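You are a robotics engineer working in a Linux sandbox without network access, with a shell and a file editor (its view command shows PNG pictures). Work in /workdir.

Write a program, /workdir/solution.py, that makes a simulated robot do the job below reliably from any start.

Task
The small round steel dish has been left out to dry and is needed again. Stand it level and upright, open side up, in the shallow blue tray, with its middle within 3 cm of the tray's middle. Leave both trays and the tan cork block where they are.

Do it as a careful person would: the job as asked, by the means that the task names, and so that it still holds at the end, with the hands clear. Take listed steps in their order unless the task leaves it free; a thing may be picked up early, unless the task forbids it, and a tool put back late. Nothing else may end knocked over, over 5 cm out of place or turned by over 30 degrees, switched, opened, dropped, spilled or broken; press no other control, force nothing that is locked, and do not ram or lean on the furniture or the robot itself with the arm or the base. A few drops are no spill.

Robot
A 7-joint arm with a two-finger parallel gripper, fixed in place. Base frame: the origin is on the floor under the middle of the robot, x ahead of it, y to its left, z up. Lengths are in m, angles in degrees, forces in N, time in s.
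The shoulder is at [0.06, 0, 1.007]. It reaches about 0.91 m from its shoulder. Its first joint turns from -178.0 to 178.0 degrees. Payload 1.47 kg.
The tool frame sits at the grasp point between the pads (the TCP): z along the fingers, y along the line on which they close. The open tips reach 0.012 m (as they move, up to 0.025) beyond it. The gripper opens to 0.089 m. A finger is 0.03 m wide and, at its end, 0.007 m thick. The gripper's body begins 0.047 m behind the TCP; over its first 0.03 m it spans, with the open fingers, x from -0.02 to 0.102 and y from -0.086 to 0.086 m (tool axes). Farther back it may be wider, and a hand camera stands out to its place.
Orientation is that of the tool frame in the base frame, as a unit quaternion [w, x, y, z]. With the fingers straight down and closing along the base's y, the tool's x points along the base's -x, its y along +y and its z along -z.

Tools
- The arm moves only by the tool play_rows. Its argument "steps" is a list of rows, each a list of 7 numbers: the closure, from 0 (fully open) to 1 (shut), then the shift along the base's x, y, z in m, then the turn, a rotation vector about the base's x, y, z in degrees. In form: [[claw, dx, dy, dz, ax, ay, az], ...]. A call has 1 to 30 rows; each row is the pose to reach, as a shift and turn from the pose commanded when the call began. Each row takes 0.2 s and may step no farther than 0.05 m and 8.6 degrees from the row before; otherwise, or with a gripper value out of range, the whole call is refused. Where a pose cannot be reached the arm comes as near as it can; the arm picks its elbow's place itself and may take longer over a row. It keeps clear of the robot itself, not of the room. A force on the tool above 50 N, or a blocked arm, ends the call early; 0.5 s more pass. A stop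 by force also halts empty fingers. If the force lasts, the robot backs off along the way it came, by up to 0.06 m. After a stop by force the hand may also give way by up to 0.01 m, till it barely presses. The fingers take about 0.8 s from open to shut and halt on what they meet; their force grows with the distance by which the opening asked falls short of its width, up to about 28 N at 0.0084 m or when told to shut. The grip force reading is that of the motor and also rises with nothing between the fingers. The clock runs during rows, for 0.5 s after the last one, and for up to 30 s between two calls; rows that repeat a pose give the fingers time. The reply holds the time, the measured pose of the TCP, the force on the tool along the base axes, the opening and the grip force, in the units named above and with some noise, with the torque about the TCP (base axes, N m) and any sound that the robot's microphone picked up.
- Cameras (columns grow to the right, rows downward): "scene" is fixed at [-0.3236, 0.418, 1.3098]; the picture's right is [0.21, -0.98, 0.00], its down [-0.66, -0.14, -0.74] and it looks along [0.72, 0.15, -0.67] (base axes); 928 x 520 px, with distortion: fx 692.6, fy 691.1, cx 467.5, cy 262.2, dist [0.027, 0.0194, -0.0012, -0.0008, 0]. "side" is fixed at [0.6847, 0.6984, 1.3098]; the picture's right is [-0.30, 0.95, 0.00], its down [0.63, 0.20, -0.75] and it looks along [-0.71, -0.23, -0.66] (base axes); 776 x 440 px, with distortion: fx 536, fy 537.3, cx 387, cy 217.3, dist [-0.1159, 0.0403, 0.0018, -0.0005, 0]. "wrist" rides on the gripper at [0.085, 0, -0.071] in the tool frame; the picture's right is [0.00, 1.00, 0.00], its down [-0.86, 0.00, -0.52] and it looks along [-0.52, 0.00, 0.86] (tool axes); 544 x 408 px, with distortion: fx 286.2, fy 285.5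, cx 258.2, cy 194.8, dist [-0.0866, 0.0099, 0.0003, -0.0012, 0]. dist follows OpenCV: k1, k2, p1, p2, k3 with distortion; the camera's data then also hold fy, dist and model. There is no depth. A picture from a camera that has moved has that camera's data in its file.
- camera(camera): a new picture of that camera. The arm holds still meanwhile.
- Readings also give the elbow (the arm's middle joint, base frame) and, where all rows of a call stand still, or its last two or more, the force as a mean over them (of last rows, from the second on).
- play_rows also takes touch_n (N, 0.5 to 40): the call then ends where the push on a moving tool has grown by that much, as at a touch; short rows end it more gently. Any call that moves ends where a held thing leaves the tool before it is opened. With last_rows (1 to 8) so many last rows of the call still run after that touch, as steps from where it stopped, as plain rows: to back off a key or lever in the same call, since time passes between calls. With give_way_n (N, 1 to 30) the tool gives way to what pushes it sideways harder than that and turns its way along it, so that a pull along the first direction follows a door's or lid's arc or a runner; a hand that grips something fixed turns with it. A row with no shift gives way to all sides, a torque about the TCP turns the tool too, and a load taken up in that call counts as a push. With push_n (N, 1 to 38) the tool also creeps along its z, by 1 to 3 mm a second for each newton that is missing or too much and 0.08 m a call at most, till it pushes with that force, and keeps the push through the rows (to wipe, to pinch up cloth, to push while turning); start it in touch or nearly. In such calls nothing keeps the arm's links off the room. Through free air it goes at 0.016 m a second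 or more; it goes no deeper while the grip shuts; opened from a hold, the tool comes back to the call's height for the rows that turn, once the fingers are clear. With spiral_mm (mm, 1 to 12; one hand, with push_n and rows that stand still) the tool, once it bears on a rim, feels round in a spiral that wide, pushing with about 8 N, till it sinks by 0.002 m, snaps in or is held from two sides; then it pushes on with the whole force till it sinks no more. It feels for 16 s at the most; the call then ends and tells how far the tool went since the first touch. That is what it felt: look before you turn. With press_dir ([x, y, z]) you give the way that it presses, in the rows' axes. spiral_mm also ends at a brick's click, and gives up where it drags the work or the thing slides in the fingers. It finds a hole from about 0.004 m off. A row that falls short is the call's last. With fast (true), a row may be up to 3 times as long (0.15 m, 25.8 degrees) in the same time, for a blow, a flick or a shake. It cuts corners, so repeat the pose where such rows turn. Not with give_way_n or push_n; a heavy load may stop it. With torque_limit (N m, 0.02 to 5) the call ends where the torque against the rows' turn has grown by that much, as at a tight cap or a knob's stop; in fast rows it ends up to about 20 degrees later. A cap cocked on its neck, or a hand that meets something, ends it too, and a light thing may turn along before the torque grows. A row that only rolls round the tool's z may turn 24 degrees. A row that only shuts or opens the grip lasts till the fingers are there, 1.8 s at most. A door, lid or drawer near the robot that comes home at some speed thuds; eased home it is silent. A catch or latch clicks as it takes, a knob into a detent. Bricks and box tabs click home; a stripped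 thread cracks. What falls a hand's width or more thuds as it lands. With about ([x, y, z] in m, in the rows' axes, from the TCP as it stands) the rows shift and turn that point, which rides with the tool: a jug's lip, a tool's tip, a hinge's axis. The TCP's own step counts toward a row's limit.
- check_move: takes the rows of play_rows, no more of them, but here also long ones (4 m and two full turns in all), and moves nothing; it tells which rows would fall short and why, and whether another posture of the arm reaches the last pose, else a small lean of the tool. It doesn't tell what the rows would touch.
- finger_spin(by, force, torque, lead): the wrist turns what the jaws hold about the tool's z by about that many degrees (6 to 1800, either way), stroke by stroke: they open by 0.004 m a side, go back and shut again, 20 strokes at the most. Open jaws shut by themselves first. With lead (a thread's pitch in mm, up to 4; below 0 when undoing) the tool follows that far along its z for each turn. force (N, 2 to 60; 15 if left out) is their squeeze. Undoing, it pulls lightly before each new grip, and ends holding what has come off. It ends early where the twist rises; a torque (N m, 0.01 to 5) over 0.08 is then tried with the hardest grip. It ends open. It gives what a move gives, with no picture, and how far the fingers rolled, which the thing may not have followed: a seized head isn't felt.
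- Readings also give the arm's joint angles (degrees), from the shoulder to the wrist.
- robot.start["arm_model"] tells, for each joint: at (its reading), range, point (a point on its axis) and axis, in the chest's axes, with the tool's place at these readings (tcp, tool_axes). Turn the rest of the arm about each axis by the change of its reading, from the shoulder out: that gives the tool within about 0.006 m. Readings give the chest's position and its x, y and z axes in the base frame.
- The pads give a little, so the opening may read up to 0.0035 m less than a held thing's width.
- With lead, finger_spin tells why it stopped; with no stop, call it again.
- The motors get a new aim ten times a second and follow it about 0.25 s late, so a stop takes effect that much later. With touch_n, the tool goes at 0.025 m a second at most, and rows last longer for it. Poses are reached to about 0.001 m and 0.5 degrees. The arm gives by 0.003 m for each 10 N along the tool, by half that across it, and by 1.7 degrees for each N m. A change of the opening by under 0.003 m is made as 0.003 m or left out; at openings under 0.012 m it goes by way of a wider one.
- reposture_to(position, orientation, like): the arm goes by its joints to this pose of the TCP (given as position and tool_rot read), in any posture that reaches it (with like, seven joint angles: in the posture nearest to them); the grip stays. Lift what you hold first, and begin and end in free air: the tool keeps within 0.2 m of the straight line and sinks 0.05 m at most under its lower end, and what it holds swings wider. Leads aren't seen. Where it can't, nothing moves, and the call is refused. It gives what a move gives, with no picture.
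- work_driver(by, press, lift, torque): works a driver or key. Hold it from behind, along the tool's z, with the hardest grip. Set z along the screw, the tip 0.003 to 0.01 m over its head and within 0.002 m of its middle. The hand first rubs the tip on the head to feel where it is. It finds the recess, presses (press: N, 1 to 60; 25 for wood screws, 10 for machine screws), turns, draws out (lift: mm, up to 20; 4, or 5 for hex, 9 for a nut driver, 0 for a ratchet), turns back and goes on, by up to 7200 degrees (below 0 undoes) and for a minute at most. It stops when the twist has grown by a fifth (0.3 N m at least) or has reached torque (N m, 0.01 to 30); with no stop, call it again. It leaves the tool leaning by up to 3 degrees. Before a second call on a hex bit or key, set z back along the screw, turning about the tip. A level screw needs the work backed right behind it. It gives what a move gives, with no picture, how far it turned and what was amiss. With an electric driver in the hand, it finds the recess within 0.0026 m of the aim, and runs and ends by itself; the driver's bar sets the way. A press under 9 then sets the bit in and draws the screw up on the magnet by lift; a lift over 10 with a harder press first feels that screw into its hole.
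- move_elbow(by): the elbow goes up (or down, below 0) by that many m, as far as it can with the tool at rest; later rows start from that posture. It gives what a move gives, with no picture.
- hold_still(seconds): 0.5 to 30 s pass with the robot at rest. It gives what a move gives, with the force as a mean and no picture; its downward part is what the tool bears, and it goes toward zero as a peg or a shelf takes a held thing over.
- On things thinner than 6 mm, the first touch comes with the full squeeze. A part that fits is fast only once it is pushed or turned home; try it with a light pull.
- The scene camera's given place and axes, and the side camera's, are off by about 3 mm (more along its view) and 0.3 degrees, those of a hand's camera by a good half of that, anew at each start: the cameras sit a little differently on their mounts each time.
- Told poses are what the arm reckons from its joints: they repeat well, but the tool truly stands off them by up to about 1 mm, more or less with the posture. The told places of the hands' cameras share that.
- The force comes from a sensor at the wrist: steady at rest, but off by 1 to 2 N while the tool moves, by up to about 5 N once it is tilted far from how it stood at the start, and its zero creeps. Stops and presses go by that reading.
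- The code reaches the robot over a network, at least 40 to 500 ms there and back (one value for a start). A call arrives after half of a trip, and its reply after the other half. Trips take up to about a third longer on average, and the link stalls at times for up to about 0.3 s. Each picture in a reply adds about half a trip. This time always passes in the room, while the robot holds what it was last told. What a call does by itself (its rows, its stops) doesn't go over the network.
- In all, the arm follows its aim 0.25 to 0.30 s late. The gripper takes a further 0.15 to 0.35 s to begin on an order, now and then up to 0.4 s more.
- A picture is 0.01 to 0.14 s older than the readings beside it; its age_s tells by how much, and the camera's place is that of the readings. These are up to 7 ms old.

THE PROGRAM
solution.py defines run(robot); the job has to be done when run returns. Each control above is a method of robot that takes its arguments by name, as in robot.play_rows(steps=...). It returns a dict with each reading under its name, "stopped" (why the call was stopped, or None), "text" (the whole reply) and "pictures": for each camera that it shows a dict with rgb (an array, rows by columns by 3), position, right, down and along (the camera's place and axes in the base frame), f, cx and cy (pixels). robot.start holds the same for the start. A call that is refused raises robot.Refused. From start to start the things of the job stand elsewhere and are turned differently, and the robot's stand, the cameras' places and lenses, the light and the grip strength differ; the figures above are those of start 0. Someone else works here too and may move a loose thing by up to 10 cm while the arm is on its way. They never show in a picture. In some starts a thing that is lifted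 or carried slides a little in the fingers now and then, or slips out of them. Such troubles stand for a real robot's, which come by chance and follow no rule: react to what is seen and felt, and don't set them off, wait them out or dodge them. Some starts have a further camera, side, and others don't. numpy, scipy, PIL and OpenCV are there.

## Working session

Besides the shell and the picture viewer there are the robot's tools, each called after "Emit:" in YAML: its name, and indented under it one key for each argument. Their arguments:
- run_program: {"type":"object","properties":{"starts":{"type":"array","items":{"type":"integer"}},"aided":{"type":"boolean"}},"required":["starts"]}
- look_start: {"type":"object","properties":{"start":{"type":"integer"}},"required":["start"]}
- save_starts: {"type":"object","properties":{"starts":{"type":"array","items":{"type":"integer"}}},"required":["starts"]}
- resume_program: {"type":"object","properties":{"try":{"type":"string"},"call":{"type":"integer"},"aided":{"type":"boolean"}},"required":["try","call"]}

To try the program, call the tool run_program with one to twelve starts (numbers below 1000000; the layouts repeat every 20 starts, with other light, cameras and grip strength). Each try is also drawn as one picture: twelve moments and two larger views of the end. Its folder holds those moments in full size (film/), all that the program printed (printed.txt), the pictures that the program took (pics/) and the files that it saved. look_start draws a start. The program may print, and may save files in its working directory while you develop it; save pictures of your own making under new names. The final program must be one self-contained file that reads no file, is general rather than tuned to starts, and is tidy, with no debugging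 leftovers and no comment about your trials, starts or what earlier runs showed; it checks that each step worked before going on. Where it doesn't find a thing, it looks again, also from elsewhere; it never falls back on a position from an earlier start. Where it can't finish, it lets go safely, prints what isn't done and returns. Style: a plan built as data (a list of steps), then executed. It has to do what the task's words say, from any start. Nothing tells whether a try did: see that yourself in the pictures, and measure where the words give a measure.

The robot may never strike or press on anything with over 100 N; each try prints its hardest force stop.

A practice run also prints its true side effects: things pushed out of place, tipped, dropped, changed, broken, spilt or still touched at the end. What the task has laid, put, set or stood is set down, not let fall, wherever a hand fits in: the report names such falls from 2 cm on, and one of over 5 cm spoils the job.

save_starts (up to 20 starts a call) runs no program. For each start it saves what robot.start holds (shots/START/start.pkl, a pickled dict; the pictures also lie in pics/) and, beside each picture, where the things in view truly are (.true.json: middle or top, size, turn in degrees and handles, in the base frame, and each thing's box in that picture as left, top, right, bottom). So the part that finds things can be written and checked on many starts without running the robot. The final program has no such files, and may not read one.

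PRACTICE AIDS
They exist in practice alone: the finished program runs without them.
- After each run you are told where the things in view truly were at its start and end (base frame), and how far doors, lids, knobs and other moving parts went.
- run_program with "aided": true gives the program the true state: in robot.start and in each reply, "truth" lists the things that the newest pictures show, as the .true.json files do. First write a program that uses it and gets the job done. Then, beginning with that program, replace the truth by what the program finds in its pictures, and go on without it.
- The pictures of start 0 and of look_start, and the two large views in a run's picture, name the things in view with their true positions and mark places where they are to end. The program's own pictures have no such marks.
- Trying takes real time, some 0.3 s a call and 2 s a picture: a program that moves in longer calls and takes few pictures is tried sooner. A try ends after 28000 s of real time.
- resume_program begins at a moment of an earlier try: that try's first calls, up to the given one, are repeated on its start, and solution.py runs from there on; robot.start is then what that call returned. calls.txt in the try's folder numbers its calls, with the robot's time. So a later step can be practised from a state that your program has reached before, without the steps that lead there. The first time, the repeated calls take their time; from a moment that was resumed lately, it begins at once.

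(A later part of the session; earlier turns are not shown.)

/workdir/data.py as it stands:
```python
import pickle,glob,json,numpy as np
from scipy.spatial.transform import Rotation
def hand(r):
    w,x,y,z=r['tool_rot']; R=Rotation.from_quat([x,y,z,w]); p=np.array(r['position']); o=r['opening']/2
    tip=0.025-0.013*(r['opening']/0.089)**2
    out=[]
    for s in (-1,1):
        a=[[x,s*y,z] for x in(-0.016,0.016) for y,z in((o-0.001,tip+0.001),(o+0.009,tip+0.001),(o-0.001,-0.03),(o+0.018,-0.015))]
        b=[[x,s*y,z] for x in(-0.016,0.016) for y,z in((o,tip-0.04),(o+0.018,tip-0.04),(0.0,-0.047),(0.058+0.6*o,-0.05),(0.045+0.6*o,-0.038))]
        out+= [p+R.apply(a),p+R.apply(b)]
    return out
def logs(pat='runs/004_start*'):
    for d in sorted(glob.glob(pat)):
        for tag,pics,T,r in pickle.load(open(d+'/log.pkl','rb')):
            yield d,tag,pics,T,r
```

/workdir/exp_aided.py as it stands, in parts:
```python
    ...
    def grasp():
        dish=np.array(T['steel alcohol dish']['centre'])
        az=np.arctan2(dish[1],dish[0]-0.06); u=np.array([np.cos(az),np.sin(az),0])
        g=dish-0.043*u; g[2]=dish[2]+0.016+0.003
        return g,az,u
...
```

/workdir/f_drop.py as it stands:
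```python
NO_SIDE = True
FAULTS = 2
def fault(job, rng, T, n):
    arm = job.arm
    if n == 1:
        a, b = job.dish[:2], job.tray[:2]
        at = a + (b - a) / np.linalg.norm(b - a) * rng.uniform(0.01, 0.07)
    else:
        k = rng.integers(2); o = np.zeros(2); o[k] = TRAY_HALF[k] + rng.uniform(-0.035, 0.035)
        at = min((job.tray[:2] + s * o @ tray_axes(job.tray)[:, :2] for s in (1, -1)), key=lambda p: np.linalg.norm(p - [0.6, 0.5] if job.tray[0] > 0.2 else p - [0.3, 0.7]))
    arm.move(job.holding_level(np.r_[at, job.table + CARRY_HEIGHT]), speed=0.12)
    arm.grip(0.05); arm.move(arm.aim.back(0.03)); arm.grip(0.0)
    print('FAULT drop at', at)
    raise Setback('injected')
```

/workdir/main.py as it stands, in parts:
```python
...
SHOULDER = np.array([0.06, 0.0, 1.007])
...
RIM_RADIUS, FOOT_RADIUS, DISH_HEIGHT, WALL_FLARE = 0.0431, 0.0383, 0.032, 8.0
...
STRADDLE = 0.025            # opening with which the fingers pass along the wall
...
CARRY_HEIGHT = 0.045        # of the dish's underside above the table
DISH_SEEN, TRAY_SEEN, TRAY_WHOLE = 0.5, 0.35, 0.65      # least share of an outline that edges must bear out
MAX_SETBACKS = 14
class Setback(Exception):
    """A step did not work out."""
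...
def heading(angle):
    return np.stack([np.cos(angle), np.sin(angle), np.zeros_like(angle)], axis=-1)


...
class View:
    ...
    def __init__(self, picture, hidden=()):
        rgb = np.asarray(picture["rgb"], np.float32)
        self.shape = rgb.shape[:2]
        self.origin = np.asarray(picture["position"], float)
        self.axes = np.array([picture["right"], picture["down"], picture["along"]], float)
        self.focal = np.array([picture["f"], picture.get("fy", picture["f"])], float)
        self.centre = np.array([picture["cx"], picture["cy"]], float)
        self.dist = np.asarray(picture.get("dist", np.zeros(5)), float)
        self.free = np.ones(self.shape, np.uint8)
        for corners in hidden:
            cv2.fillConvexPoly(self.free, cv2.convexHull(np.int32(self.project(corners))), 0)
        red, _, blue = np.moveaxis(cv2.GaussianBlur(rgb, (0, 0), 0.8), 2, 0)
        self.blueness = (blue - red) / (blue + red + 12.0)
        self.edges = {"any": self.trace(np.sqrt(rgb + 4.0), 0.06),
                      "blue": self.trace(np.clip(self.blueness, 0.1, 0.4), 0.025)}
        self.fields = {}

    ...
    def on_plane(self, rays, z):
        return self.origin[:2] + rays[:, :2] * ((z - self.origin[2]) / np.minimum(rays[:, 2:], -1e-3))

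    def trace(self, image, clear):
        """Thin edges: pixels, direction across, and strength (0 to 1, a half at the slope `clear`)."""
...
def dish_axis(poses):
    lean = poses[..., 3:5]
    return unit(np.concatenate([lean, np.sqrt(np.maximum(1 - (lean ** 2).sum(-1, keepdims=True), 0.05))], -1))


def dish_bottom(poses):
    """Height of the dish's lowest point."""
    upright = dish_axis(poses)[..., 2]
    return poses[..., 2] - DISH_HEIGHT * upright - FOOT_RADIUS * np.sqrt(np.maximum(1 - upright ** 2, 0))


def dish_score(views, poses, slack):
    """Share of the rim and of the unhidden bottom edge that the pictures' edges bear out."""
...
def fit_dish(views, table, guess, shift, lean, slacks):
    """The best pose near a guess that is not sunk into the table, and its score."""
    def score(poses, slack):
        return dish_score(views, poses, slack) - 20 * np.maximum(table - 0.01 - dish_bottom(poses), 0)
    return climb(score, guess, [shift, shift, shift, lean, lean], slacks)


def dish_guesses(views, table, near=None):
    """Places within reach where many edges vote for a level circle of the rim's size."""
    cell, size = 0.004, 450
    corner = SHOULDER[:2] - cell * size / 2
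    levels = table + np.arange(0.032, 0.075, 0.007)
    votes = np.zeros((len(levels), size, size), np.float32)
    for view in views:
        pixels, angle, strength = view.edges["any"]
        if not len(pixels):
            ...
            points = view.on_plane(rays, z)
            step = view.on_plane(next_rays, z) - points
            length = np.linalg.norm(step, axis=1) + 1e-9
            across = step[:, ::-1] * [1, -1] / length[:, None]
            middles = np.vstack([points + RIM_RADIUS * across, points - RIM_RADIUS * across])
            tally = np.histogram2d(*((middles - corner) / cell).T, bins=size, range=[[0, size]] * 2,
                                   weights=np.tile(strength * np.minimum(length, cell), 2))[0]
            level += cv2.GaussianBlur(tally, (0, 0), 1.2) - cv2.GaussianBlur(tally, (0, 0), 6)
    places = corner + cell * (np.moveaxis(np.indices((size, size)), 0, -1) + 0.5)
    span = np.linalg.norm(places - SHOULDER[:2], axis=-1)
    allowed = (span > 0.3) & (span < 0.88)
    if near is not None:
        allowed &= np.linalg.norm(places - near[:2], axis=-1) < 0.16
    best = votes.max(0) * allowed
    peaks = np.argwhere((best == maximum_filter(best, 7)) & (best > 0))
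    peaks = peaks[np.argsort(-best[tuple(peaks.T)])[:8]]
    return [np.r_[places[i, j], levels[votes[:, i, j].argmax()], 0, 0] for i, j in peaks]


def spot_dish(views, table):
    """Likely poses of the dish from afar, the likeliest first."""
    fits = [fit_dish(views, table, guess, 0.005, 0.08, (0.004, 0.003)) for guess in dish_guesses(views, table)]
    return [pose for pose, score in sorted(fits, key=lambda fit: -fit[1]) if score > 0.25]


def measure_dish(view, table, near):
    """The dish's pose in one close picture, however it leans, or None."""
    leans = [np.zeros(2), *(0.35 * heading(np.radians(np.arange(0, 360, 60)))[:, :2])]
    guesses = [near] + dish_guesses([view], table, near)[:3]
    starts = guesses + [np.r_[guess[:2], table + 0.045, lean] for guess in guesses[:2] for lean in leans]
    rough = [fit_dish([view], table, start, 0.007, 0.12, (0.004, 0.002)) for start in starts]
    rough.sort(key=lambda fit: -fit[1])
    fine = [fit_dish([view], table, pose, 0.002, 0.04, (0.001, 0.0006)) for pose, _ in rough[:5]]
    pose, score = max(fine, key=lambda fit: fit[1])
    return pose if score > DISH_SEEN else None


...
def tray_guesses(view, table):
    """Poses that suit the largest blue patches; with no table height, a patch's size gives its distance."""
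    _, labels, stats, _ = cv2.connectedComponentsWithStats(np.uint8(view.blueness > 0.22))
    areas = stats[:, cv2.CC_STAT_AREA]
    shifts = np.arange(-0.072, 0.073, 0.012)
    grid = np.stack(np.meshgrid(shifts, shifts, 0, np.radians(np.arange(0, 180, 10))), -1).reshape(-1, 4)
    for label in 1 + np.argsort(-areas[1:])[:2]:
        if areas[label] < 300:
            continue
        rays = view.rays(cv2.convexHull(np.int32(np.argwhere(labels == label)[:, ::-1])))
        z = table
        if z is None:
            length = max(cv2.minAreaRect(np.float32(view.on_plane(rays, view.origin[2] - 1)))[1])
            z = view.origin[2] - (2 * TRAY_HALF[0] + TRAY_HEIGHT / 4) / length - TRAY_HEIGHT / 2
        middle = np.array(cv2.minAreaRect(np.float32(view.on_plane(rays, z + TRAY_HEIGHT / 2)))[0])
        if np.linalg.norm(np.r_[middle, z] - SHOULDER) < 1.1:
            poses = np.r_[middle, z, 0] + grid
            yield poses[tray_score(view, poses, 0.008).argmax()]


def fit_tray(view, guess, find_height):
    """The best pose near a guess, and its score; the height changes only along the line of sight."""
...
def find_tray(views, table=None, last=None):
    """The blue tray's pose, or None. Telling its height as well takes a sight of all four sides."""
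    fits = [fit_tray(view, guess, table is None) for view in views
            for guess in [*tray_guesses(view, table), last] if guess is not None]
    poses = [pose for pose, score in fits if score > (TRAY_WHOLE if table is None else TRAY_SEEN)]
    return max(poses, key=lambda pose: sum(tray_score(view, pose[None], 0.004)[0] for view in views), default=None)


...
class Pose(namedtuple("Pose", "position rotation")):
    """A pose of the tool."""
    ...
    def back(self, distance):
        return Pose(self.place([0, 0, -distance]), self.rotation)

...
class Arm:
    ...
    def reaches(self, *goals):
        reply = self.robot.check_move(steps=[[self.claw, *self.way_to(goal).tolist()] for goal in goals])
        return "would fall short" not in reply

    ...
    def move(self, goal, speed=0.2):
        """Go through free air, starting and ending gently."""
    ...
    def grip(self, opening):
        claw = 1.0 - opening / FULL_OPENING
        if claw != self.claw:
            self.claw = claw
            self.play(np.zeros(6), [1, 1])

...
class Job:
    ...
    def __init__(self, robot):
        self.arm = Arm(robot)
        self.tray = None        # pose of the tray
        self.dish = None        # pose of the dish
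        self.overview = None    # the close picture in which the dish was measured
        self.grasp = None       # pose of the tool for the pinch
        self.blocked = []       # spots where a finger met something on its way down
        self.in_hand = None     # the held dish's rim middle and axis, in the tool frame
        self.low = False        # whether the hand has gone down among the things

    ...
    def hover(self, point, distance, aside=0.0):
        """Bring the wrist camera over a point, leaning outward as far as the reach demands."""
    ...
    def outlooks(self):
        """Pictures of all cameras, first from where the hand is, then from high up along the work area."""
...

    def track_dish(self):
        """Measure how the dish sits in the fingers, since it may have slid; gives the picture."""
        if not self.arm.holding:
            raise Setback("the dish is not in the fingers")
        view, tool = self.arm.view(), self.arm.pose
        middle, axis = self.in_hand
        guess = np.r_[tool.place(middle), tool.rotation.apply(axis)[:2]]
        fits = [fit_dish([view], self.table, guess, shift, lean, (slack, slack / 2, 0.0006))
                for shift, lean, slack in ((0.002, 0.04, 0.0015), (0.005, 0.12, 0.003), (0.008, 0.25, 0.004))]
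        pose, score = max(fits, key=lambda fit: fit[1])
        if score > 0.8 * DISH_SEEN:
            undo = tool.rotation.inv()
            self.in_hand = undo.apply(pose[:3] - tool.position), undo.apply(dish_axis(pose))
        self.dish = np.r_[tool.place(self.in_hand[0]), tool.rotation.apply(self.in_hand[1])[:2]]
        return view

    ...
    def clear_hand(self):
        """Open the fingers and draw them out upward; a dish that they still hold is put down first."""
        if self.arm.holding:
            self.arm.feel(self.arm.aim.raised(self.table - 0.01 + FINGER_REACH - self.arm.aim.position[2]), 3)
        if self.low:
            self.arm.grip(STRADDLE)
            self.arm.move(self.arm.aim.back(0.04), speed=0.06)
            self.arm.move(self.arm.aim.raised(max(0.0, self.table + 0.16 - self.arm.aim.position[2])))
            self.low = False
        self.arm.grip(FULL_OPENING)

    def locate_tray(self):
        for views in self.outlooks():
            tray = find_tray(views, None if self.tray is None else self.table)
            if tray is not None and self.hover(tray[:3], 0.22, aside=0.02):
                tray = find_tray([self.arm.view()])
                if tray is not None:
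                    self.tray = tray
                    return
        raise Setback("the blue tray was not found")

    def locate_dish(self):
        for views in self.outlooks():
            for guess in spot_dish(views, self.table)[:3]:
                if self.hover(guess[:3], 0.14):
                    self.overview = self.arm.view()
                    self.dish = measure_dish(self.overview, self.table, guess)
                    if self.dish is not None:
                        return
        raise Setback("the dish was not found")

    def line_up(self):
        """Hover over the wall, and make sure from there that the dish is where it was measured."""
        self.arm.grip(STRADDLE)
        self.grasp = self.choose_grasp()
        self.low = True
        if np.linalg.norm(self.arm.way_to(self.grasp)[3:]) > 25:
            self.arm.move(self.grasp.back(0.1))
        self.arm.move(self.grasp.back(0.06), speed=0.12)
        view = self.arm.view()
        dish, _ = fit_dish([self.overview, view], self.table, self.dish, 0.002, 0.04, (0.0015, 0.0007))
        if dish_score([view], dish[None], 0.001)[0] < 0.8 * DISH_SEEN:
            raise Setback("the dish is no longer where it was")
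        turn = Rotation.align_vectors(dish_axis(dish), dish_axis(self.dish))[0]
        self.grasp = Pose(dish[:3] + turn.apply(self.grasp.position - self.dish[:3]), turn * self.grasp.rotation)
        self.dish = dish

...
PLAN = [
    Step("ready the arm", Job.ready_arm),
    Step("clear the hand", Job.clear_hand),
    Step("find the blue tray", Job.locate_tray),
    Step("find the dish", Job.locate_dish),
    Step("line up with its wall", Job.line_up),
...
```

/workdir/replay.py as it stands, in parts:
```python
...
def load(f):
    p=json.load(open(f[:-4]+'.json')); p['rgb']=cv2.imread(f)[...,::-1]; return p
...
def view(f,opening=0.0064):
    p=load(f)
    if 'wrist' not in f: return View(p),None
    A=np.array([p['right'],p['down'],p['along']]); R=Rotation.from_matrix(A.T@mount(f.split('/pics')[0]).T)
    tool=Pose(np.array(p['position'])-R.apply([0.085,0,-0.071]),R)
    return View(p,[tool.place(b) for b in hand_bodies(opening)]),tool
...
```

View /workdir/v/a.png

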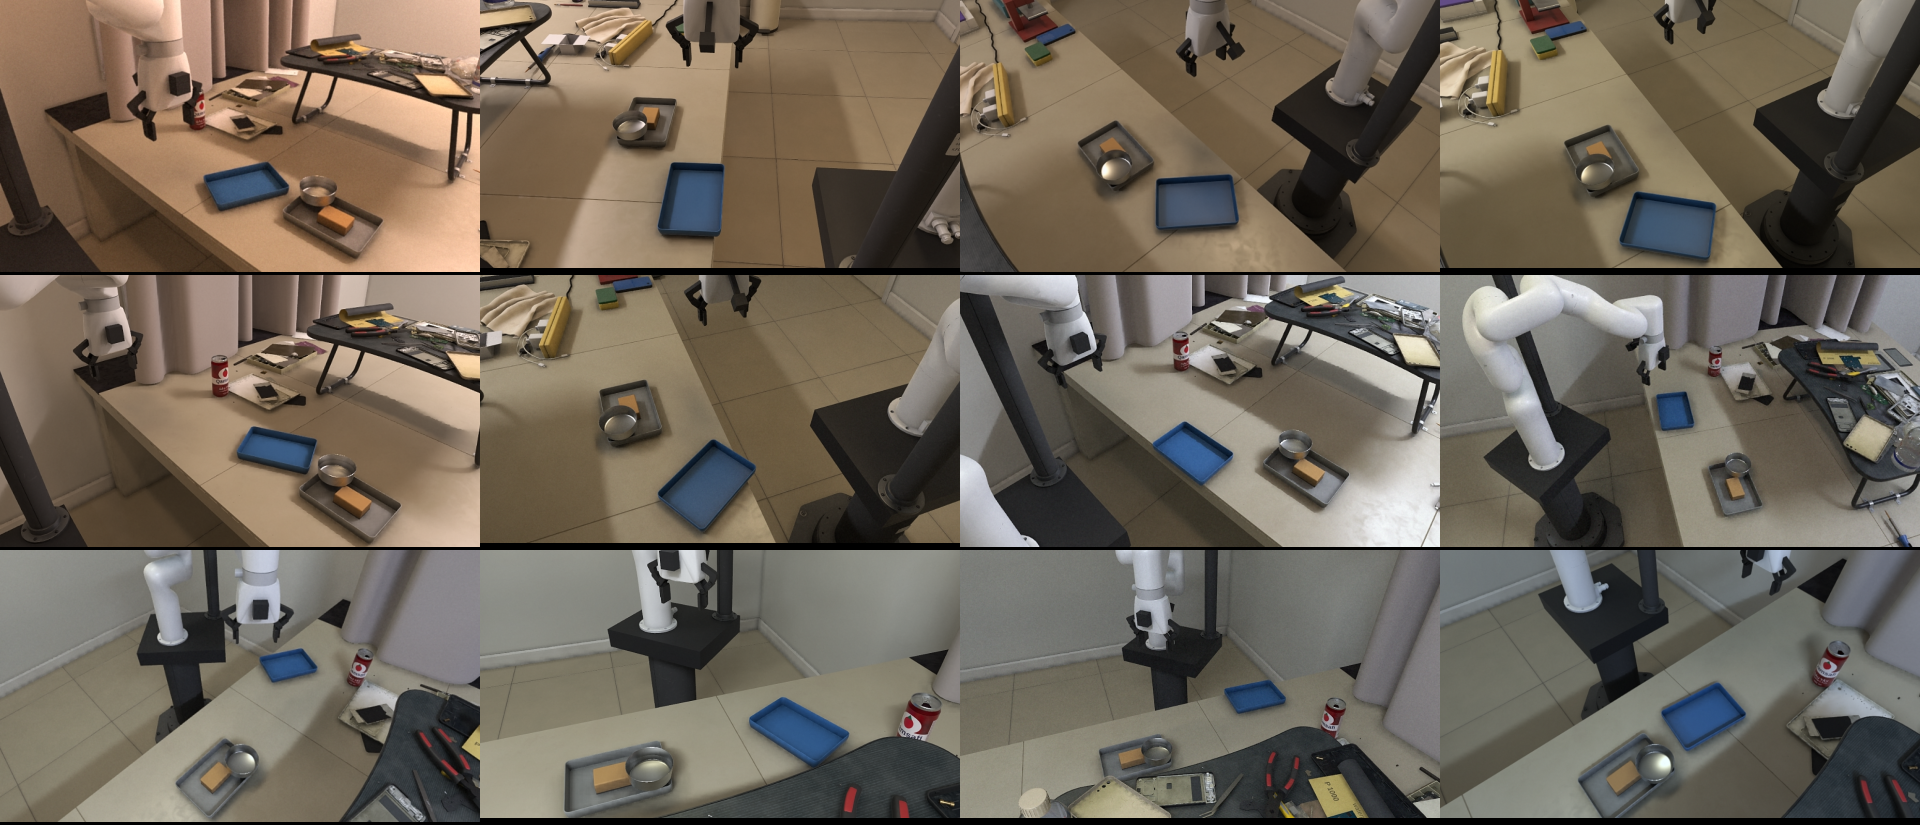

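```bash
cd /workdir && nproc && cat > t8.py <<'E'
from replay import *
import pickle,sys
from multiprocessing import Pool
from data import hand
cv2.setNumThreads(1)
L=pickle.load(open('layouts.pkl','rb'))
items=[(s,f'shots/{s}/pics/000_{c}.png') for s in list(range(20))+list(range(40,80)) for c in ('scene','side')]
for d in sorted(glob.glob('runs/00[567]_*')):
    s=int(d.split('start')[1]); W=sorted(glob.glob(d+'/pics/*_wrist.png'))
    best=None
    for f in W[:8]:
        p=load(f); 
        if abs(p['position'][2]-0.99)<0.04 and np.linalg.norm(np.array(p['position'][:2])-L[s%20]['tray'][:2])<0.2: items.append((s,f)); break
V=[(0,0.22,0.1,0.4,0.025),(1,0.2,0.1,0.35,0.025),(1,0.2,0.1,0.3,0.02),(1,0.22,0.12,0.3,0.018),(1,0.18,0.08,0.26,0.018),(1,0.2,0.05,0.3,0.025)]
def job(it):
    s,f=it; v,_=view(f,0.089); raw=v.blueness.copy(); out=[]
    for rel,th,lo,hi,cl in V:
        b=raw-rel*min(np.percentile(raw,35),0)
        v.blueness=b+0.22-th; v.edges['blue']=v.trace(np.clip(b,lo,hi),cl); v.fields={}
        fits=[fit_tray(v,g,True) for g in tray_guesses(v,None)]
        e=[np.linalg.norm(p[:3]-L[s%20]['tray'][:3]) for p,_ in fits]
        good=[(sc,x) for (p,sc),x in zip(fits,e) if x<0.05]; bad=[sc for (p,sc),x in zip(fits,e) if x>=0.05]
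        out.append((*max(good,default=(0,np.nan)),max(bad,default=0)))
    return out
with Pool() as P: R=np.array(P.map(job,items))
w=np.array(['wrist' in f for _,f in items])
for k,v in enumerate(V):
    for m,n in ((~w,'fixed'),(w,'wrist')):
        r=R[m,k]; print(v,n,m.sum(),'score',np.sort(r[:,0])[:14]*100,'med',np.median(r[:,0]).round(2),'err',np.nanpercentile(r[:,1],[50,90,100])*1000,'false',np.sort(r[:,2])[-4:]*100)
print([(items[i][1],R[i,2]*100) for i in np.argsort(R[:,2,0])[:12]])
E
time OMP_NUM_THREADS=1 python t8.py
```

```text
2
(0, 0.22, 0.1, 0.4, 0.025) fixed 120 score [ 0.   0.   0.   0.  56.4 59.7 60.4 61.1 64.5 64.6 64.6 65.1 65.3 66.5] med 0.79 err [16.  32.3 48.2] false [61.1 61.5 79.7 90.3]
(0, 0.22, 0.1, 0.4, 0.025) wrist 17 score [51.7 84.9 84.9 86.9 89.3 89.3 89.5 93.5 93.7 94.2 94.7 94.9 95.  95.4] med 0.94 err [3.  4.1 4.8] false [0. 0. 0. 0.]
(1, 0.2, 0.1, 0.35, 0.025) fixed 120 score [62.6 62.7 63.1 64.3 69.1 69.1 71.3 71.8 71.8 73.8 73.8 74.  74.  74.6] med 0.82 err [ 8.3 15.1 24.8] false [ 0.   0.  20.1 21.3]
(1, 0.2, 0.1, 0.35, 0.025) wrist 17 score [53.2 83.7 85.5 86.2 86.3 87.  88.7 88.9 91.3 91.3 92.5 92.7 93.9 94.2] med 0.91 err [4.7 7.1 8.1] false [0. 0. 0. 0.]
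(1, 0.2, 0.1, 0.3, 0.02) fixed 120 score [60.8 63.1 64.3 67.  69.1 71.3 72.6 73.1 73.6 74.1 74.7 74.9 75.4 75.6] med 0.83 err [ 9.6 18.  24.8] false [ 0.   0.  21.1 25. ]
(1, 0.2, 0.1, 0.3, 0.02) wrist 17 score [52.  83.  85.2 86.9 87.  87.4 90.8 91.3 92.1 92.9 93.7 94.5 94.6 94.8] med 0.92 err [ 5.8  8.2 10.4] false [0. 0. 0. 0.]
(1, 0.22, 0.12, 0.3, 0.018) fixed 120 score [61.6 63.4 65.3 66.6 68.6 71.7 72.8 73.  73.5 74.4 74.6 75.1 75.2 75.4] med 0.84 err [ 9.2 16.6 21.2] false [ 0.   0.   0.  21.6]
(1, 0.22, 0.12, 0.3, 0.018) wrist 17 score [52.7 85.8 86.5 87.6 88.1 88.3 89.4 90.1 91.4 92.4 93.  93.8 94.4 94.5] med 0.91 err [5.5 8.  9.7] false [0. 0. 0. 0.]
(1, 0.18, 0.08, 0.26, 0.018) fixed 120 score [60.7 61.9 62.4 68.3 72.1 72.3 72.7 72.7 73.6 73.6 73.8 74.  74.9 75.3] med 0.83 err [13.6 22.9 50. ] false [16.4 18.  22.5 38.2]
(1, 0.18, 0.08, 0.26, 0.018) wrist 17 score [52.  81.6 84.1 84.7 86.9 87.4 87.4 87.6 89.2 89.6 92.2 93.6 94.  94.1] med 0.89 err [6.9 9.  9.5] false [0. 0. 0. 0.]
(1, 0.2, 0.05, 0.3, 0.025) fixed 120 score [59.2 60.4 61.5 67.3 68.5 68.6 72.  72.5 72.9 72.9 73.3 73.5 73.6 73.6] med 0.82 err [12.7 21.6 49.6] false [ 0.   0.  20.6 34.7]
(1, 0.2, 0.05, 0.3, 0.025) wrist 17 score [50.5 79.6 80.  84.1 84.1 85.2 85.3 88.5 89.  89.8 90.2 91.2 91.9 92.5] med 0.89 err [6.3 8.7 9. ] false [0. 0. 0. 0.]
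[('runs/006_start8/pics/000_wrist.png', array([52.,  1.,  0.])), ('shots/49/pics/000_side.png', array([60.8,  1. ,  0. ])), ('shots/5/pics/000_side.png', array([63.1,  0.3, 25. ])), ('shots/58/pics/000_side.png', array([64.3,  1.9,  0. ])), ('shots/16/pics/000_side.png', array([67. ,  1.4,  0. ])), ('shots/11/pics/000_side.png', array([69.1,  1.1,  0. ])), ('shots/65/pics/000_scene.png', array([71.3,  2.2,  0. ])), ('shots/53/pics/000_side.png', array([72.6,  0.2,  0. ])), ('shots/13/pics/000_side.png', array([73.1,  0.2,  0. ])), ('shots/79/pics/000_scene.png', array([73.6,  0.4,  0. ])), ('shots/71/pics/000_scene.png', array([74.1,  0.9,  0. ])), ('shots/3/pics/000_side.png', array([74.7,  0.9,  0. ]))]
real	0m51.667s
user	1m35.355s
sys	0m2.302s
```

```bash
cd /workdir && sed -i 's/^V=.*/V=[(1,0.2,0.15,0.42,0.022),(1,0.2,0.12,0.45,0.025),(1,0.2,0.18,0.4,0.018),(1,0.2,0.15,0.5,0.025),(1,0.2,0.2,0.5,0.02),(1,0.2,0.15,0.45,0.02)]/' t8.py && OMP_NUM_THREADS=1 python t8.py
```

```text
(1, 0.2, 0.15, 0.42, 0.022) fixed 120 score [ 0.  63.5 67.8 71.4 72.2 73.  73.  73.6 73.9 74.2 74.4 74.7 74.8 74.9] med 0.85 err [ 7.9 21.4 38.2] false [ 0.  14.3 19.1 65.7]
(1, 0.2, 0.15, 0.42, 0.022) wrist 17 score [52.2 86.5 88.5 88.5 88.6 89.4 92.9 93.4 93.5 93.5 93.6 94.4 95.8 96.1] med 0.93 err [3.1 6.  8.1] false [0. 0. 0. 0.]
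(1, 0.2, 0.12, 0.45, 0.025) fixed 120 score [64.6 67.4 68.  71.2 71.8 72.7 72.8 73.6 74.  74.1 74.3 75.3 75.3 75.4] med 0.84 err [ 7.6 20.6 42.6] false [ 0.   0.  17.  18.3]
(1, 0.2, 0.12, 0.45, 0.025) wrist 17 score [51.4 86.6 87.7 88.5 88.7 89.3 92.6 92.7 93.3 93.9 94.1 95.8 95.9 96.5] med 0.93 err [3.1 5.8 6.2] false [0. 0. 0. 0.]
(1, 0.2, 0.18, 0.4, 0.018) fixed 120 score [65.5 66.6 68.  69.6 71.8 72.  72.6 72.8 73.1 73.2 73.4 74.  75.  75. ] med 0.85 err [ 8.7 22.8 48.3] false [ 0.   0.   8.5 18.4]
(1, 0.2, 0.18, 0.4, 0.018) wrist 17 score [52.7 88.1 89.  89.5 89.7 90.6 94.3 94.6 94.7 94.7 95.5 96.  96.2 96.7] med 0.95 err [2.9 5.9 7.4] false [0. 0. 0. 0.]
(1, 0.2, 0.15, 0.5, 0.025) fixed 120 score [64.1 64.4 65.6 68.4 73.  73.2 73.3 73.5 73.7 73.7 73.9 74.1 74.2 74.4] med 0.83 err [10.  27.1 49.9] false [ 0.   0.  12.2 18.4]
(1, 0.2, 0.15, 0.5, 0.025) wrist 17 score [54.7 86.2 87.8 88.8 89.2 90.4 91.9 92.8 93.2 93.3 94.5 94.5 94.7 96.2] med 0.93 err [3.1 5.2 6. ] false [0. 0. 0. 0.]
(1, 0.2, 0.2, 0.5, 0.02) fixed 120 score [ 0.   0.   0.  65.2 65.3 67.  67.4 70.2 70.2 70.4 71.5 72.4 72.6 73. ] med 0.84 err [13.4 32.9 42.7] false [14.  62.5 84.1 92. ]
(1, 0.2, 0.2, 0.5, 0.02) wrist 17 score [54.4 88.8 89.6 90.5 92.  92.9 93.4 95.4 95.7 95.9 96.  96.3 96.6 97.2] med 0.96 err [3.  4.7 4.8] false [0. 0. 0. 0.]
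(1, 0.2, 0.15, 0.45, 0.02) fixed 120 score [64.5 64.9 67.7 69.6 71.7 74.  74.9 75.  75.3 75.6 75.8 76.1 76.3 76.8] med 0.86 err [ 8.8 23.5 48.7] false [ 0.   0.  16.8 19.4]
(1, 0.2, 0.15, 0.45, 0.02) wrist 17 score [54.1 87.9 90.5 90.7 91.1 91.3 93.8 94.3 95.  96.3 96.4 96.4 96.7 97.3] med 0.95 err [3.1 5.7 5.8] false [0. 0. 0. 0.]
[('runs/006_start8/pics/000_wrist.png', array([52.7,  0.7,  0. ])), ('shots/49/pics/000_side.png', array([65.5,  1.1,  0. ])), ('shots/16/pics/000_side.png', array([66.6,  4.8,  0. ])), ('shots/44/pics/000_side.png', array([68. ,  1.5,  0. ])), ('shots/5/pics/000_side.png', array([69.6,  2.4,  8.5])), ('shots/54/pics/000_scene.png', array([71.8,  0.7,  0. ])), ('shots/76/pics/000_side.png', array([72. ,  0.6,  0. ])), ('shots/11/pics/000_side.png', array([72.6,  0.4,  0. ])), ('shots/68/pics/000_side.png', array([72.8,  1.6,  0. ])), ('shots/58/pics/000_side.png', array([73.1,  0.8,  0. ])), ('shots/13/pics/000_side.png', array([73.2,  1.1,  0. ])), ('shots/8/pics/000_side.png', array([73.4,  0.5,  0. ]))]
```

```bash
cd /workdir && python - <<'E'
import re
s=open('main.py').read()
s=s.replace('''        self.blueness = (blue - red) / (blue + red + 12.0)
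        self.edges = {"any": self.trace(np.sqrt(rgb + 4.0), 0.06),
                      "blue": self.trace(np.clip(self.blueness, 0.1, 0.4), 0.025)}''','''        self.blueness = (blue - red) / (blue + red + 12.0)
        self.blueness -= min(np.percentile(self.blueness, 35), 0.0)     # takes out a warm colour cast
        self.edges = {"any": self.trace(np.sqrt(rgb + 4.0), 0.06),
                      "blue": self.trace(np.clip(self.blueness, 0.12, 0.43), 0.02)}''')
s=s.replace('view.blueness > 0.22','view.blueness > 0.2').replace('= 0.5, 0.35, 0.65 ','= 0.5, 0.35, 0.6  ')
s=s.replace('''    """The best pose near a guess that is not sunk into the table, and its score."""
    def score(poses, slack):
        return dish_score(views, poses, slack) - 20 * np.maximum(table - 0.01 - dish_bottom(poses), 0)
''','''    """The best pose near a guess that is open side up and not sunk into the table, and its score."""
    def score(poses, slack):
        sunk, steep = table - 0.01 - dish_bottom(poses), 0.65 - dish_axis(poses)[:, 2]
        return dish_score(views, poses, slack) - 20 * np.maximum(sunk, 0) - 5 * np.maximum(steep, 0)
''')
s=s.replace('(span < 0.88)','(span < 0.85)')
open('main.py','w').write(s); open('solution.py','w').write(s)
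E
cat > t9.py <<'E'
from replay import *
import pickle,sys
from multiprocessing import Pool
cv2.setNumThreads(1)
L=pickle.load(open('layouts.pkl','rb'))
items=[(s,f'shots/{s}/pics/000_{c}.png') for s in list(range(20))+list(range(40,80)) for c in ('scene','side')]
for d in sorted(glob.glob('runs/00[567]_*')):
    s=int(d.split('start')[1]); W=sorted(glob.glob(d+'/pics/*_wrist.png'))
    for f in W[1:8]:
        p=load(f); 
        if abs(p['position'][2]-0.99)<0.04 and np.linalg.norm(np.array(p['position'][:2])-L[s%20]['tray'][:2])<0.2: items.append((s,f)); break
def job(it):
    s,f=it; v,_=view(f,0.089)
    fits=[fit_dish([v],0.7,g,0.005,0.08,(0.004,0.003)) for g in dish_guesses([v],0.7)]
    fine=[fit_dish([v],0.7,p,0.002,0.04,(0.0015,0.001)) for p,_ in fits]
    out=[]
    for F in (fits,fine):
        e=[np.linalg.norm(p[:2]-L[s%20]['dish'][:2]) for p,_ in F]
        out.append((max([sc for (p,sc),x in zip(F,e) if x<0.04],default=0),max([sc for (p,sc),x in zip(F,e) if x>=0.04],default=0)))
    return out
with Pool() as P: R=np.array(P.map(job,items))*100
np.set_printoptions(precision=0)
w=np.array(['wrist' in f for _,f in items])
for k in (0,1):
  for m,n in ((~w,'fixed'),(w,'wrist')):
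    r=R[m,k]; print(k,n,'true',np.sort(r[:,0])[:25],np.median(r[:,0]),'\n   false',np.sort(r[:,1])[-17:],'wrong first',(r[:,1]>r[:,0]).sum())
print([(items[i][1],R[i,1]) for i in np.argsort(R[:,1,0]-R[:,1,1])[:16]])
E
time OMP_NUM_THREADS=1 python t9.py
```

```text
0 fixed true [54. 57. 60. 63. 64. 64. 65. 65. 66. 67. 68. 69. 70. 70. 71. 71. 72. 73. 74. 75. 76. 76. 76. 77. 77.] 85.5137223155258 
   false [61. 61. 63. 63. 63. 64. 64. 65. 66. 69. 71. 72. 73. 74. 75. 77. 78.] wrong first 1
0 wrist true [ 0. 35. 43. 45. 57. 62. 62. 69. 70. 72. 72. 72. 74. 77. 78. 81. 85.] 69.60694817470426 
   false [55. 55. 56. 56. 60. 60. 61. 62. 62. 63. 64. 64. 66. 67. 69. 71. 72.] wrong first 6
1 fixed true [54. 57. 60. 60. 60. 61. 61. 62. 62. 62. 62. 62. 62. 63. 63. 63. 63. 63. 64. 64. 64. 65. 65. 65. 65.] 69.81238551220515 
   false [51. 53. 53. 54. 55. 55. 57. 58. 59. 63. 63. 64. 67. 69. 70. 71. 80.] wrong first 3
1 wrist true [ 0. 29. 41. 43. 53. 54. 56. 61. 62. 62. 63. 63. 66. 67. 70. 73. 75.] 62.431940514387406 
   false [33. 35. 36. 40. 40. 41. 41. 42. 43. 44. 45. 45. 50. 54. 54. 56. 58.] wrong first 4
[('runs/006_start15/pics/007_wrist.png', array([ 0., 41.])), ('shots/59/pics/000_side.png', array([60., 80.])), ('runs/007_start25/pics/005_wrist.png', array([41., 58.])), ('runs/006_start13/pics/007_wrist.png', array([29., 41.])), ('shots/9/pics/000_side.png', array([54., 64.])), ('shots/68/pics/000_side.png', array([67., 70.])), ('runs/006_start9/pics/008_wrist.png', array([56., 56.])), ('shots/70/pics/000_side.png', array([69., 69.])), ('runs/007_start22/pics/005_wrist.png', array([43., 42.])), ('shots/44/pics/000_side.png', array([61., 59.])), ('shots/66/pics/000_side.png', array([68., 63.])), ('shots/72/pics/000_scene.png', array([79., 71.])), ('runs/006_start10/pics/009_wrist.png',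 array([62., 54.])), ('shots/18/pics/000_scene.png', array([76., 67.])), ('shots/78/pics/000_scene.png', array([66., 57.])), ('runs/007_start21/pics/005_wrist.png', array([54., 45.]))]
real	0m49.456s
user	1m30.414s
sys	0m2.498s
```

```bash
cd /workdir && python - <<'E'
s=open('main.py').read()
a=s.index('def spot_dish'); b=s.index('def measure_dish')
s=s[:a]+'''def spot_dish(views, table, least):
    """Poses of the dish that score at least so much in a picture from afar, the likeliest first."""
    fits = [fit_dish([view], table, guess, 0.005, 0.08, (0.004, 0.003))
            for view in views for guess in dish_guesses(view, table)]
    return [pose for pose, score in sorted(fits, key=lambda fit: -fit[1]) if score > least]


'''+s[b:]
a=s.index('def dish_guesses'); b=s.index('    places = corner')
s=s[:a]+'''def dish_guesses(view, table, near=None):
    """Places within reach where many edges vote for a level circle of the rim's size."""
    pixels, angle, strength = view.edges["any"]
    if not len(pixels):
        return []
    rays, next_rays = view.rays(pixels), view.rays(pixels + heading(angle + np.pi / 2)[:, :2])
    cell, size = 0.004, 450
    corner = SHOULDER[:2] - cell * size / 2
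    levels = table + np.arange(0.032, 0.075, 0.007)
    votes = np.zeros((len(levels), size, size))
    for level, z in zip(votes, levels):
        points = view.on_plane(rays, z)
        step = view.on_plane(next_rays, z) - points
        length = np.linalg.norm(step, axis=1) + 1e-9
        across = step[:, ::-1] * [1, -1] / length[:, None]
        middles = np.vstack([points + RIM_RADIUS * across, points - RIM_RADIUS * across])
        tally = np.histogram2d(*((middles - corner) / cell).T, bins=size, range=[[0, size]] * 2,
                               weights=np.tile(strength * np.minimum(length, cell), 2))[0]
        level[:] = cv2.GaussianBlur(tally, (0, 0), 1.2) - cv2.GaussianBlur(tally, (0, 0), 6)
'''+s[b:]
s=s.replace('dish_guesses([view], table, near)','dish_guesses(view, table, near)').replace('(span > 0.3) &','(span > 0.38) &')
s=s.replace('''        self.overview = None    # the close picture in which the dish was measured
''','''        self.overview = None    # the last close picture in which the dish was measured
        self.last_spot = None   # where the hand last was down, as a guess at the dish's pose
''')
s=s.replace('''    def track_dish(self):''','''    def inspect(self, guess):
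        """Look closely at a likely place; tells whether two pictures in a row show the dish in the same pose."""
        seen = None
        for distance, aside in ((0.2, -0.03), (0.14, 0.0), (0.17, 0.04)):
            if not self.hover(guess[:3], distance, aside):
                return False
            view = self.arm.view()
            pose = measure_dish(view, self.table, guess)
            if pose is not None and seen is not None:
                joint, _ = fit_dish([seen, view], self.table, pose, 0.003, 0.05, (0.002, 0.001))
                if min(dish_score([each], joint[None], 0.001)[0] for each in (seen, view)) > DISH_SEEN:
                    self.dish, self.overview = joint, view
                    return True
            seen, guess = (None, guess) if pose is None else (view, pose)
        return False

    def track_dish(self):''')
s=s.replace('''        if self.low:
            self.arm.grip(STRADDLE)
''','''        if self.low:
            self.last_spot = np.r_[self.arm.pose.position[:2], self.table + 0.04, 0, 0]
            self.arm.grip(STRADDLE)
''')
a=s.index('    def locate_tray'); b=s.index('    def line_up')
s=s[:a]+'''    def locate_tray(self):
        table = None if self.tray is None else self.table
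        for views in self.outlooks():
            tray = find_tray(views, table)
            if tray is not None and self.hover(tray[:3], 0.22, aside=0.02):
                tray = find_tray([self.arm.view()], table)
                if tray is not None:
                    self.tray = tray
                    return
        raise Setback("the blue tray was not found")

    def locate_dish(self):
        """Look first where the hand last was down, then at clear sightings, and last at faint ones."""
        if self.last_spot is not None and self.inspect(self.last_spot):
            return
        tried = []
        for least in (0.7, 0.45):
            for views in self.outlooks():
                guesses = [guess for guess in spot_dish(views, self.table, least)
                           if np.linalg.norm(guess[:2] - self.tray[:2]) < 0.65
                           and all(np.linalg.norm(guess[:2] - place) > 0.05 for place in tried)]
                if guesses:
                    if self.inspect(guesses[0]):
                        return
                    tried.append(guesses[0][:2])
        raise Setback("the dish was not found")

'''+s[b:]
open('main.py','w').write(s)
E
cat main.py tail.py f_drop.py > solution.py; python -c "import solution"
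```

```text
(no output)
```

Emit:
run_program:
  starts: [21,24,26,27,28,29]
  aided: true

```text
start 21: the program ran to its end; ended at 134 s after 105 calls; force stops 0; side effects: none; picture: runs/010_start21/film.png
truly, at the start (base frame, m): steel alcohol dish middle [0.644, 0.319, 0.742], turned -45.0 degrees; board tray top [0.229, 0.484, 0.702], turned 133.0 degrees; cork sanding block middle [0.67, 0.249, 0.715], turned -45.0 degrees; grey scrap tray middle [0.665, 0.255, 0.712], turned -45.0 degrees; blue board tray middle [0.229, 0.484, 0.712], turned 133.0 degrees
truly, at the end (base frame, m): steel alcohol dish middle [0.227, 0.482, 0.718], turned -62.0 degrees; board tray top [0.229, 0.483, 0.702], turned 133.0 degrees; blue board tray middle [0.229, 0.483, 0.712], turned 133.0 degrees; empty red can middle [0.327, 0.757, 0.768], turned -87.0 degrees
truly, parts that move: foil tape tail turns from 0 (shut) to 100 (open) degrees: -0.2 at the start, -0.2 to -0.2 on the way, -0.2 at the end; foil tape tail turns from 0 (shut) to 100 (open) degrees: 0.2 at the start, 0.2 to 0.2 on the way, 0.2 at the end; curved tweezers arm turns from 0 (shut) to 4 (open) degrees: -0 at the start, -0 to -0 on the way, -0 at the end; pliers handle turns from 0 (shut) to 38 (open) degrees: 0 at the start, 0 to 0 on the way, 0 at the end; foil tape tail turns from 0 (shut) to 100 (open) degrees: -0.2 at the start, -0.2 to -0.2 on the way, -0.2 at the end

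start 24: the program ran to its end; ended at 116 s after 98 calls; force stops 0; side effects: none; picture: runs/010_start24/film.png
truly, at the start (base frame, m): steel alcohol dish middle [0.644, 0.389, 0.742], turned -45.0 degrees; board tray top [0.425, 0.572, 0.702], turned 144.0 degrees
truly, at the end (base frame, m): steel alcohol dish middle [0.424, 0.573, 0.718], turned -17.0 degrees; board tray top [0.425, 0.572, 0.702], turned 144.0 degrees; blue board tray middle [0.425, 0.572, 0.712], turned 144.0 degrees; white backlight panel middle [0.489, 0.809, 0.713], turned -83.0 degrees; small ivory phone shell middle [0.514, 0.799, 0.709], turned -50.0 degrees; grey scrap tray middle [0.665, 0.325, 0.712], turned -45.0 degrees; empty red can middle [0.326, 0.828, 0.768], turned -87.0 degrees; cork sanding block middle [0.67, 0.319, 0.715], turned -45.0 degrees; black phone back cover middle [0.559, 0.796, 0.702], turned -7.0 degrees; half-peeled display middle [0.486, 0.845, 0.712], turned -77.0 degrees; white tablet back cover middle [0.466, 0.851, 0.707], turned -44.0 degrees; brass stud middle [0.699, 0.816, 0.954], turned 98.0 degrees; near board catch middle [0.827, 0.625, 0.953], slid to -0.0 (shut 0.0, open 0.001); shield scrap middle [0.744, 0.803, 0.951], turned -45.0 degrees; foil tape strip middle [0.853, 0.611, 0.952], turned -61.0 degrees
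truly, parts that move: near board catch slides from 0 (shut) to 1 (open) mm: -0 at the start, -0 to -0 on the way, -0 at the end; foil tape tail turns from 0 (shut) to 100 (open) degrees: -0.2 at the start, -0.2 to -0.2 on the way, -0.2 at the end; foil tape tail turns from 0 (shut) to 100 (open) degrees: 0.2 at the start, 0.2 to 0.2 on the way, 0.2 at the end; curved tweezers arm turns from 0 (shut) to 4 (open) degrees: -0 at the start, -0 to -0 on the way, -0 at the end; pliers handle turns from 0 (shut) to 38 (open) degrees: 0 at the start, 0 to 0 on the way, 0 at the end; foil tape tail turns from 0 (shut) to 100 (open) degrees: -0.2 at the start, -0.2 to -0.2 on the way, -0.2 at the end

start 26: the program ran to its end; ended at 148 s after 98 calls; force stops 0; side effects: none; picture: runs/010_start26/film.png
truly, at the start (base frame, m): steel alcohol dish middle [0.644, 0.319, 0.742], turned -45.0 degrees; board tray top [0.307, 0.45, 0.702], turned 131.0 degrees; cork sanding block middle [0.67, 0.249, 0.715], turned -45.0 degrees; grey scrap tray middle [0.665, 0.255, 0.712], turned -45.0 degrees
truly, at the end (base frame, m): steel alcohol dish middle [0.306, 0.449, 0.718], turned -17.0 degrees; board tray top [0.307, 0.45, 0.702], turned 131.0 degrees; blue board tray middle [0.307, 0.45, 0.712], turned 131.0 degrees; empty red can middle [0.327, 0.757, 0.768], turned -87.0 degrees; white backlight panel middle [0.489, 0.738, 0.713], turned -83.0 degrees; grey scrap tray middle [0.665, 0.255, 0.712], turned -45.0 degrees; small ivory phone shell middle [0.514, 0.729, 0.709], turned -50.0 degrees; cork sanding block middle [0.67, 0.249, 0.715], turned -45.0 degrees
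truly, parts that move: foil tape tail turns from 0 (shut) to 100 (open) degrees: -0.2 at the start, -0.2 to -0.2 on the way, -0.2 at the end; foil tape tail turns from 0 (shut) to 100 (open) degrees: 0.2 at the start, 0.2 to 0.2 on the way, 0.2 at the end; curved tweezers arm turns from 0 (shut) to 4 (open) degrees: -0 at the start, -0 to -0 on the way, -0 at the end; pliers handle turns from 0 (shut) to 38 (open) degrees: 0 at the start, 0 to 0 on the way, 0 at the end

start 27: the program ran to its end; ended at 124 s after 99 calls; force stops 0; side effects: none; picture: runs/010_start27/film.png
truly, at the start (base frame, m): steel alcohol dish middle [0.644, 0.319, 0.742], turned -45.0 degrees; board tray top [0.322, 0.441, 0.702], turned -147.0 degrees; blue board tray middle [0.322, 0.441, 0.712], turned -147.0 degrees; cork sanding block middle [0.67, 0.249, 0.715], turned -45.0 degrees; grey scrap tray middle [0.665, 0.255, 0.712], turned -45.0 degrees
truly, at the end (base frame, m): steel alcohol dish middle [0.322, 0.447, 0.718], turned 115.0 degrees; board tray top [0.322, 0.442, 0.702], turned -147.0 degrees; blue board tray middle [0.322, 0.442, 0.712], turned -147.0 degrees; empty red can middle [0.327, 0.757, 0.768], turned -87.0 degrees; grey scrap tray middle [0.665, 0.255, 0.712], turned -45.0 degrees; cork sanding block middle [0.67, 0.249, 0.715], turned -45.0 degrees; white backlight panel middle [0.489, 0.738, 0.713], turned -83.0 degrees; small ivory phone shell middle [0.514, 0.729, 0.709], turned -50.0 degrees
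truly, parts that move: near board catch slides from 0 (shut) to 1 (open) mm: -0 at the start, -0 to -0 on the way, -0 at the end; foil tape tail turns from 0 (shut) to 100 (open) degrees: -0.2 at the start, -0.2 to -0.2 on the way, -0.2 at the end; foil tape tail turns from 0 (shut) to 100 (open) degrees: 0.2 at the start, 0.2 to 0.2 on the way, 0.2 at the end; curved tweezers arm turns from 0 (shut) to 4 (open) degrees: -0 at the start, -0 to -0 on the way, -0 at the end; pliers handle turns from 0 (shut) to 38 (open) degrees: 0 at the start, 0 to 0 on the way, 0 at the end

start 28: the program ran to its end; ended at 141 s after 97 calls; force stops 0; side effects: none; picture: runs/010_start28/film.png
truly, at the start (base frame, m): steel alcohol dish middle [0.18, 0.68, 0.742], turned 0.0 degrees; board tray top [-0.011, 0.592, 0.702], turned -131.0 degrees; blue board tray middle [-0.011, 0.592, 0.712], turned -131.0 degrees; empty red can middle [-0.354, 0.766, 0.768], turned -42.0 degrees
truly, at the end (base frame, m): steel alcohol dish middle [-0.011, 0.592, 0.718], turned 22.0 degrees; board tray top [-0.011, 0.592, 0.702], turned -131.0 degrees; blue board tray middle [-0.011, 0.592, 0.712], turned -131.0 degrees; grey scrap tray middle [0.24, 0.65, 0.712], turned 0.0 degrees; cork sanding block middle [0.252, 0.648, 0.715], turned 0.0 degrees; small ivory phone shell middle [-0.201, 0.879, 0.709], turned -5.0 degrees; white backlight panel middle [-0.226, 0.867, 0.713], turned -38.0 degrees; empty red can middle [-0.354, 0.766, 0.768], turned -42.0 degrees; black phone back cover middle [-0.167, 0.909, 0.702], turned 38.0 degrees
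truly, parts that move: foil tape tail turns from 0 (shut) to 100 (open) degrees: -0.2 at the start, -0.2 to -0.2 on the way, -0.2 at the end; foil tape tail turns from 0 (shut) to 100 (open) degrees: 0.2 at the start, 0.2 to 0.2 on the way, 0.2 at the end; curved tweezers arm turns from 0 (shut) to 4 (open) degrees: -0 at the start, -0 to -0 on the way, -0 at the end; pliers handle turns from 0 (shut) to 38 (open) degrees: 0 at the start, 0 to 0 on the way, 0 at the end

start 29: the program ran to its end; ended at 142 s after 97 calls; force stops 0; side effects: none; picture: runs/010_start29/film.png
truly, at the start (base frame, m): steel alcohol dish middle [0.28, 0.68, 0.742], turned 0.0 degrees; board tray top [0.028, 0.547, 0.702], turned -18.0 degrees; blue board tray middle [0.028, 0.547, 0.712], turned -18.0 degrees
truly, at the end (base frame, m): steel alcohol dish middle [0.027, 0.546, 0.718], turned 33.0 degrees; board tray top [0.029, 0.547, 0.702], turned -18.0 degrees; blue board tray middle [0.029, 0.547, 0.712], turned -18.0 degrees; grey scrap tray middle [0.341, 0.65, 0.712], turned 0.0 degrees; cork sanding block middle [0.348, 0.65, 0.715], turned 0.0 degrees; empty red can middle [-0.254, 0.766, 0.768], turned -42.0 degrees; white backlight panel middle [-0.126, 0.867, 0.713], turned -38.0 degrees; small ivory phone shell middle [-0.101, 0.879, 0.709], turned -5.0 degrees
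truly, parts that move: foil tape tail turns from 0 (shut) to 100 (open) degrees: -0.2 at the start, -0.2 to -0.2 on the way, -0.2 at the end; foil tape tail turns from 0 (shut) to 100 (open) degrees: 0.2 at the start, 0.2 to 0.2 on the way, 0.2 at the end; curved tweezers arm turns from 0 (shut) to 4 (open) degrees: -0 at the start, -0 to -0 on the way, -0 at the end; pliers handle turns from 0 (shut) to 38 (open) degrees: 0 at the start, 0 to 0 on the way, 0 at the end; foil tape tail turns from 0 (shut) to 100 (open) degrees: -0.2 at the start, -0.2 to -0.2 on the way, -0.2 at the end
```

```bash
cd /workdir && for s in 21 24 26 27 28 29; do echo == $s; grep 'Could\|find the dish\|stands' runs/010_start$s/out.txt | grep -v injected | sed 's/open=.*dish=/dish=/' | cut -c1-160; done
cat > f_move.py <<'E'
NO_SIDE = True
FAULTS = 0
def _stale(name, what):
    i = [s.name for s in PLAN].index(name); act = PLAN[i].action; done = []
    def action(job):
        if not done:
            done.append(1)
            rng = np.random.default_rng(int(job.arm.robot.start['pictures']['scene']['f'] * 100) + i)
            k = int(job.arm.robot.start['pictures']['wrist']['f'] * 10) % 2
            if (name in ('line up with its wall', 'carry it over the tray')) == bool(k):
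                d = heading(np.array(rng.uniform(0, 6.28))) * rng.uniform(0.02, 0.1)
                if what == 'tray': job.tray = job.tray + np.r_[d, rng.uniform(-.3, .3)]
                else:
                    job.dish = job.dish + np.r_[d, 0, 0]
                    if name == 'straddle the wall':
                        if not job.arm.reaches(Pose(job.grasp.position + d, job.grasp.rotation)): d = -d; job.dish = job.dish + 2 * np.r_[d, 0, 0]
                        job.grasp = Pose(job.grasp.position + d, job.grasp.rotation); job.arm.move(job.grasp.back(0.06))
                print('FAULT', name, what, d)
        act(job)
    PLAN[i] = PLAN[i]._replace(action=action)
_stale('line up with its wall', 'dish'); _stale('straddle the wall', 'dish'); _stale('carry it over the tray', 'tray'); _stale('set it down', 'tray')
E
cat main.py tail.py f_move.py > solution.py; python -c "import solution"
```

```text
== 21
[find the dish] t=20.0 dish=(([0.6409, 0.3178, 0.7428]), 3.3) true=[0.644, 0.319, 0.742],3
[find the dish] t=59.8 dish=(([0.6195, 0.3157, 0.7339]), 26.9) true=[0.622, 0.317, 0.733],27
[find the dish] t=102.7 dish=(([0.267 , 0.4313, 0.7321]), 23.0) true=[0.27, 0.434, 0.73],21
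The dish stands in the blue tray, 1 mm from its middle, level within 1 degrees.
== 24
[find the dish] t=15.2 dish=(([0.6425, 0.3892, 0.7416]), 3.6) true=[0.644, 0.389, 0.742],3
[find the dish] t=50.6 dish=(([0.5972, 0.4216, 0.7327]), 31.2) true=[0.599, 0.422, 0.731],29
[find the dish] t=88.3 dish=(([0.48  , 0.525 , 0.7364]), 28.9) true=[0.483, 0.526, 0.733],27
The dish stands in the blue tray, 1 mm from its middle, level within 2 degrees.
== 26
[find the dish] t=19.5 dish=(([0.6423, 0.3198, 0.7443]), 3.1) true=[0.644, 0.319, 0.742],3
[find the dish] t=64.0 dish=(([0.5922, 0.3439, 0.7349]), 33.6) true=[0.593, 0.343, 0.732],31
[find the dish] t=111.5 dish=(([0.3482, 0.3885, 0.737 ]), 29.2) true=[0.35, 0.389, 0.733],27
The dish stands in the blue tray, 0 mm from its middle, level within 1 degrees.
== 27
[find the dish] t=10.4 dish=(([0.6405, 0.3184, 0.7435]), 3.7) true=[0.644, 0.319, 0.742],3
[find the dish] t=46.5 dish=(([0.5847, 0.3429, 0.7329]), 29.5) true=[0.588, 0.344, 0.731],27
[find the dish] t=84.8 dish=(([0.3824, 0.479 , 0.7372]), 31.4) true=[0.386, 0.481, 0.733],27
The dish stands in the blue tray, 6 mm from its middle, level within 2 degrees.
== 28
[find the dish] t=13.9 dish=(([0.1811, 0.68  , 0.7413]), 3.3) true=[0.18, 0.68, 0.742],3
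[find the dish] t=58.0 dish=(([0.1688, 0.6647, 0.7312]), 25.4) true=[0.167, 0.665, 0.732],26
[find the dish] t=104.6 dish=(([0.0502, 0.536 , 0.7305]), 31.3) true=[0.049, 0.535, 0.732],31
The dish stands in the blue tray, 1 mm from its middle, level within 1 degrees.
== 29
[find the dish] t=13.8 dish=(([0.277 , 0.6812, 0.7423]), 3.8) true=[0.28, 0.68, 0.742],3
[find the dish] t=58.0 dish=(([0.2216, 0.6509, 0.7321]), 31.1) true=[0.225, 0.65, 0.731],28
[find the dish] t=105.5 dish=(([0.0936, 0.5169, 0.736 ]), 27.4) true=[0.098, 0.517, 0.733],27
The dish stands in the blue tray, 1 mm from its middle, level within 2 degrees.
```

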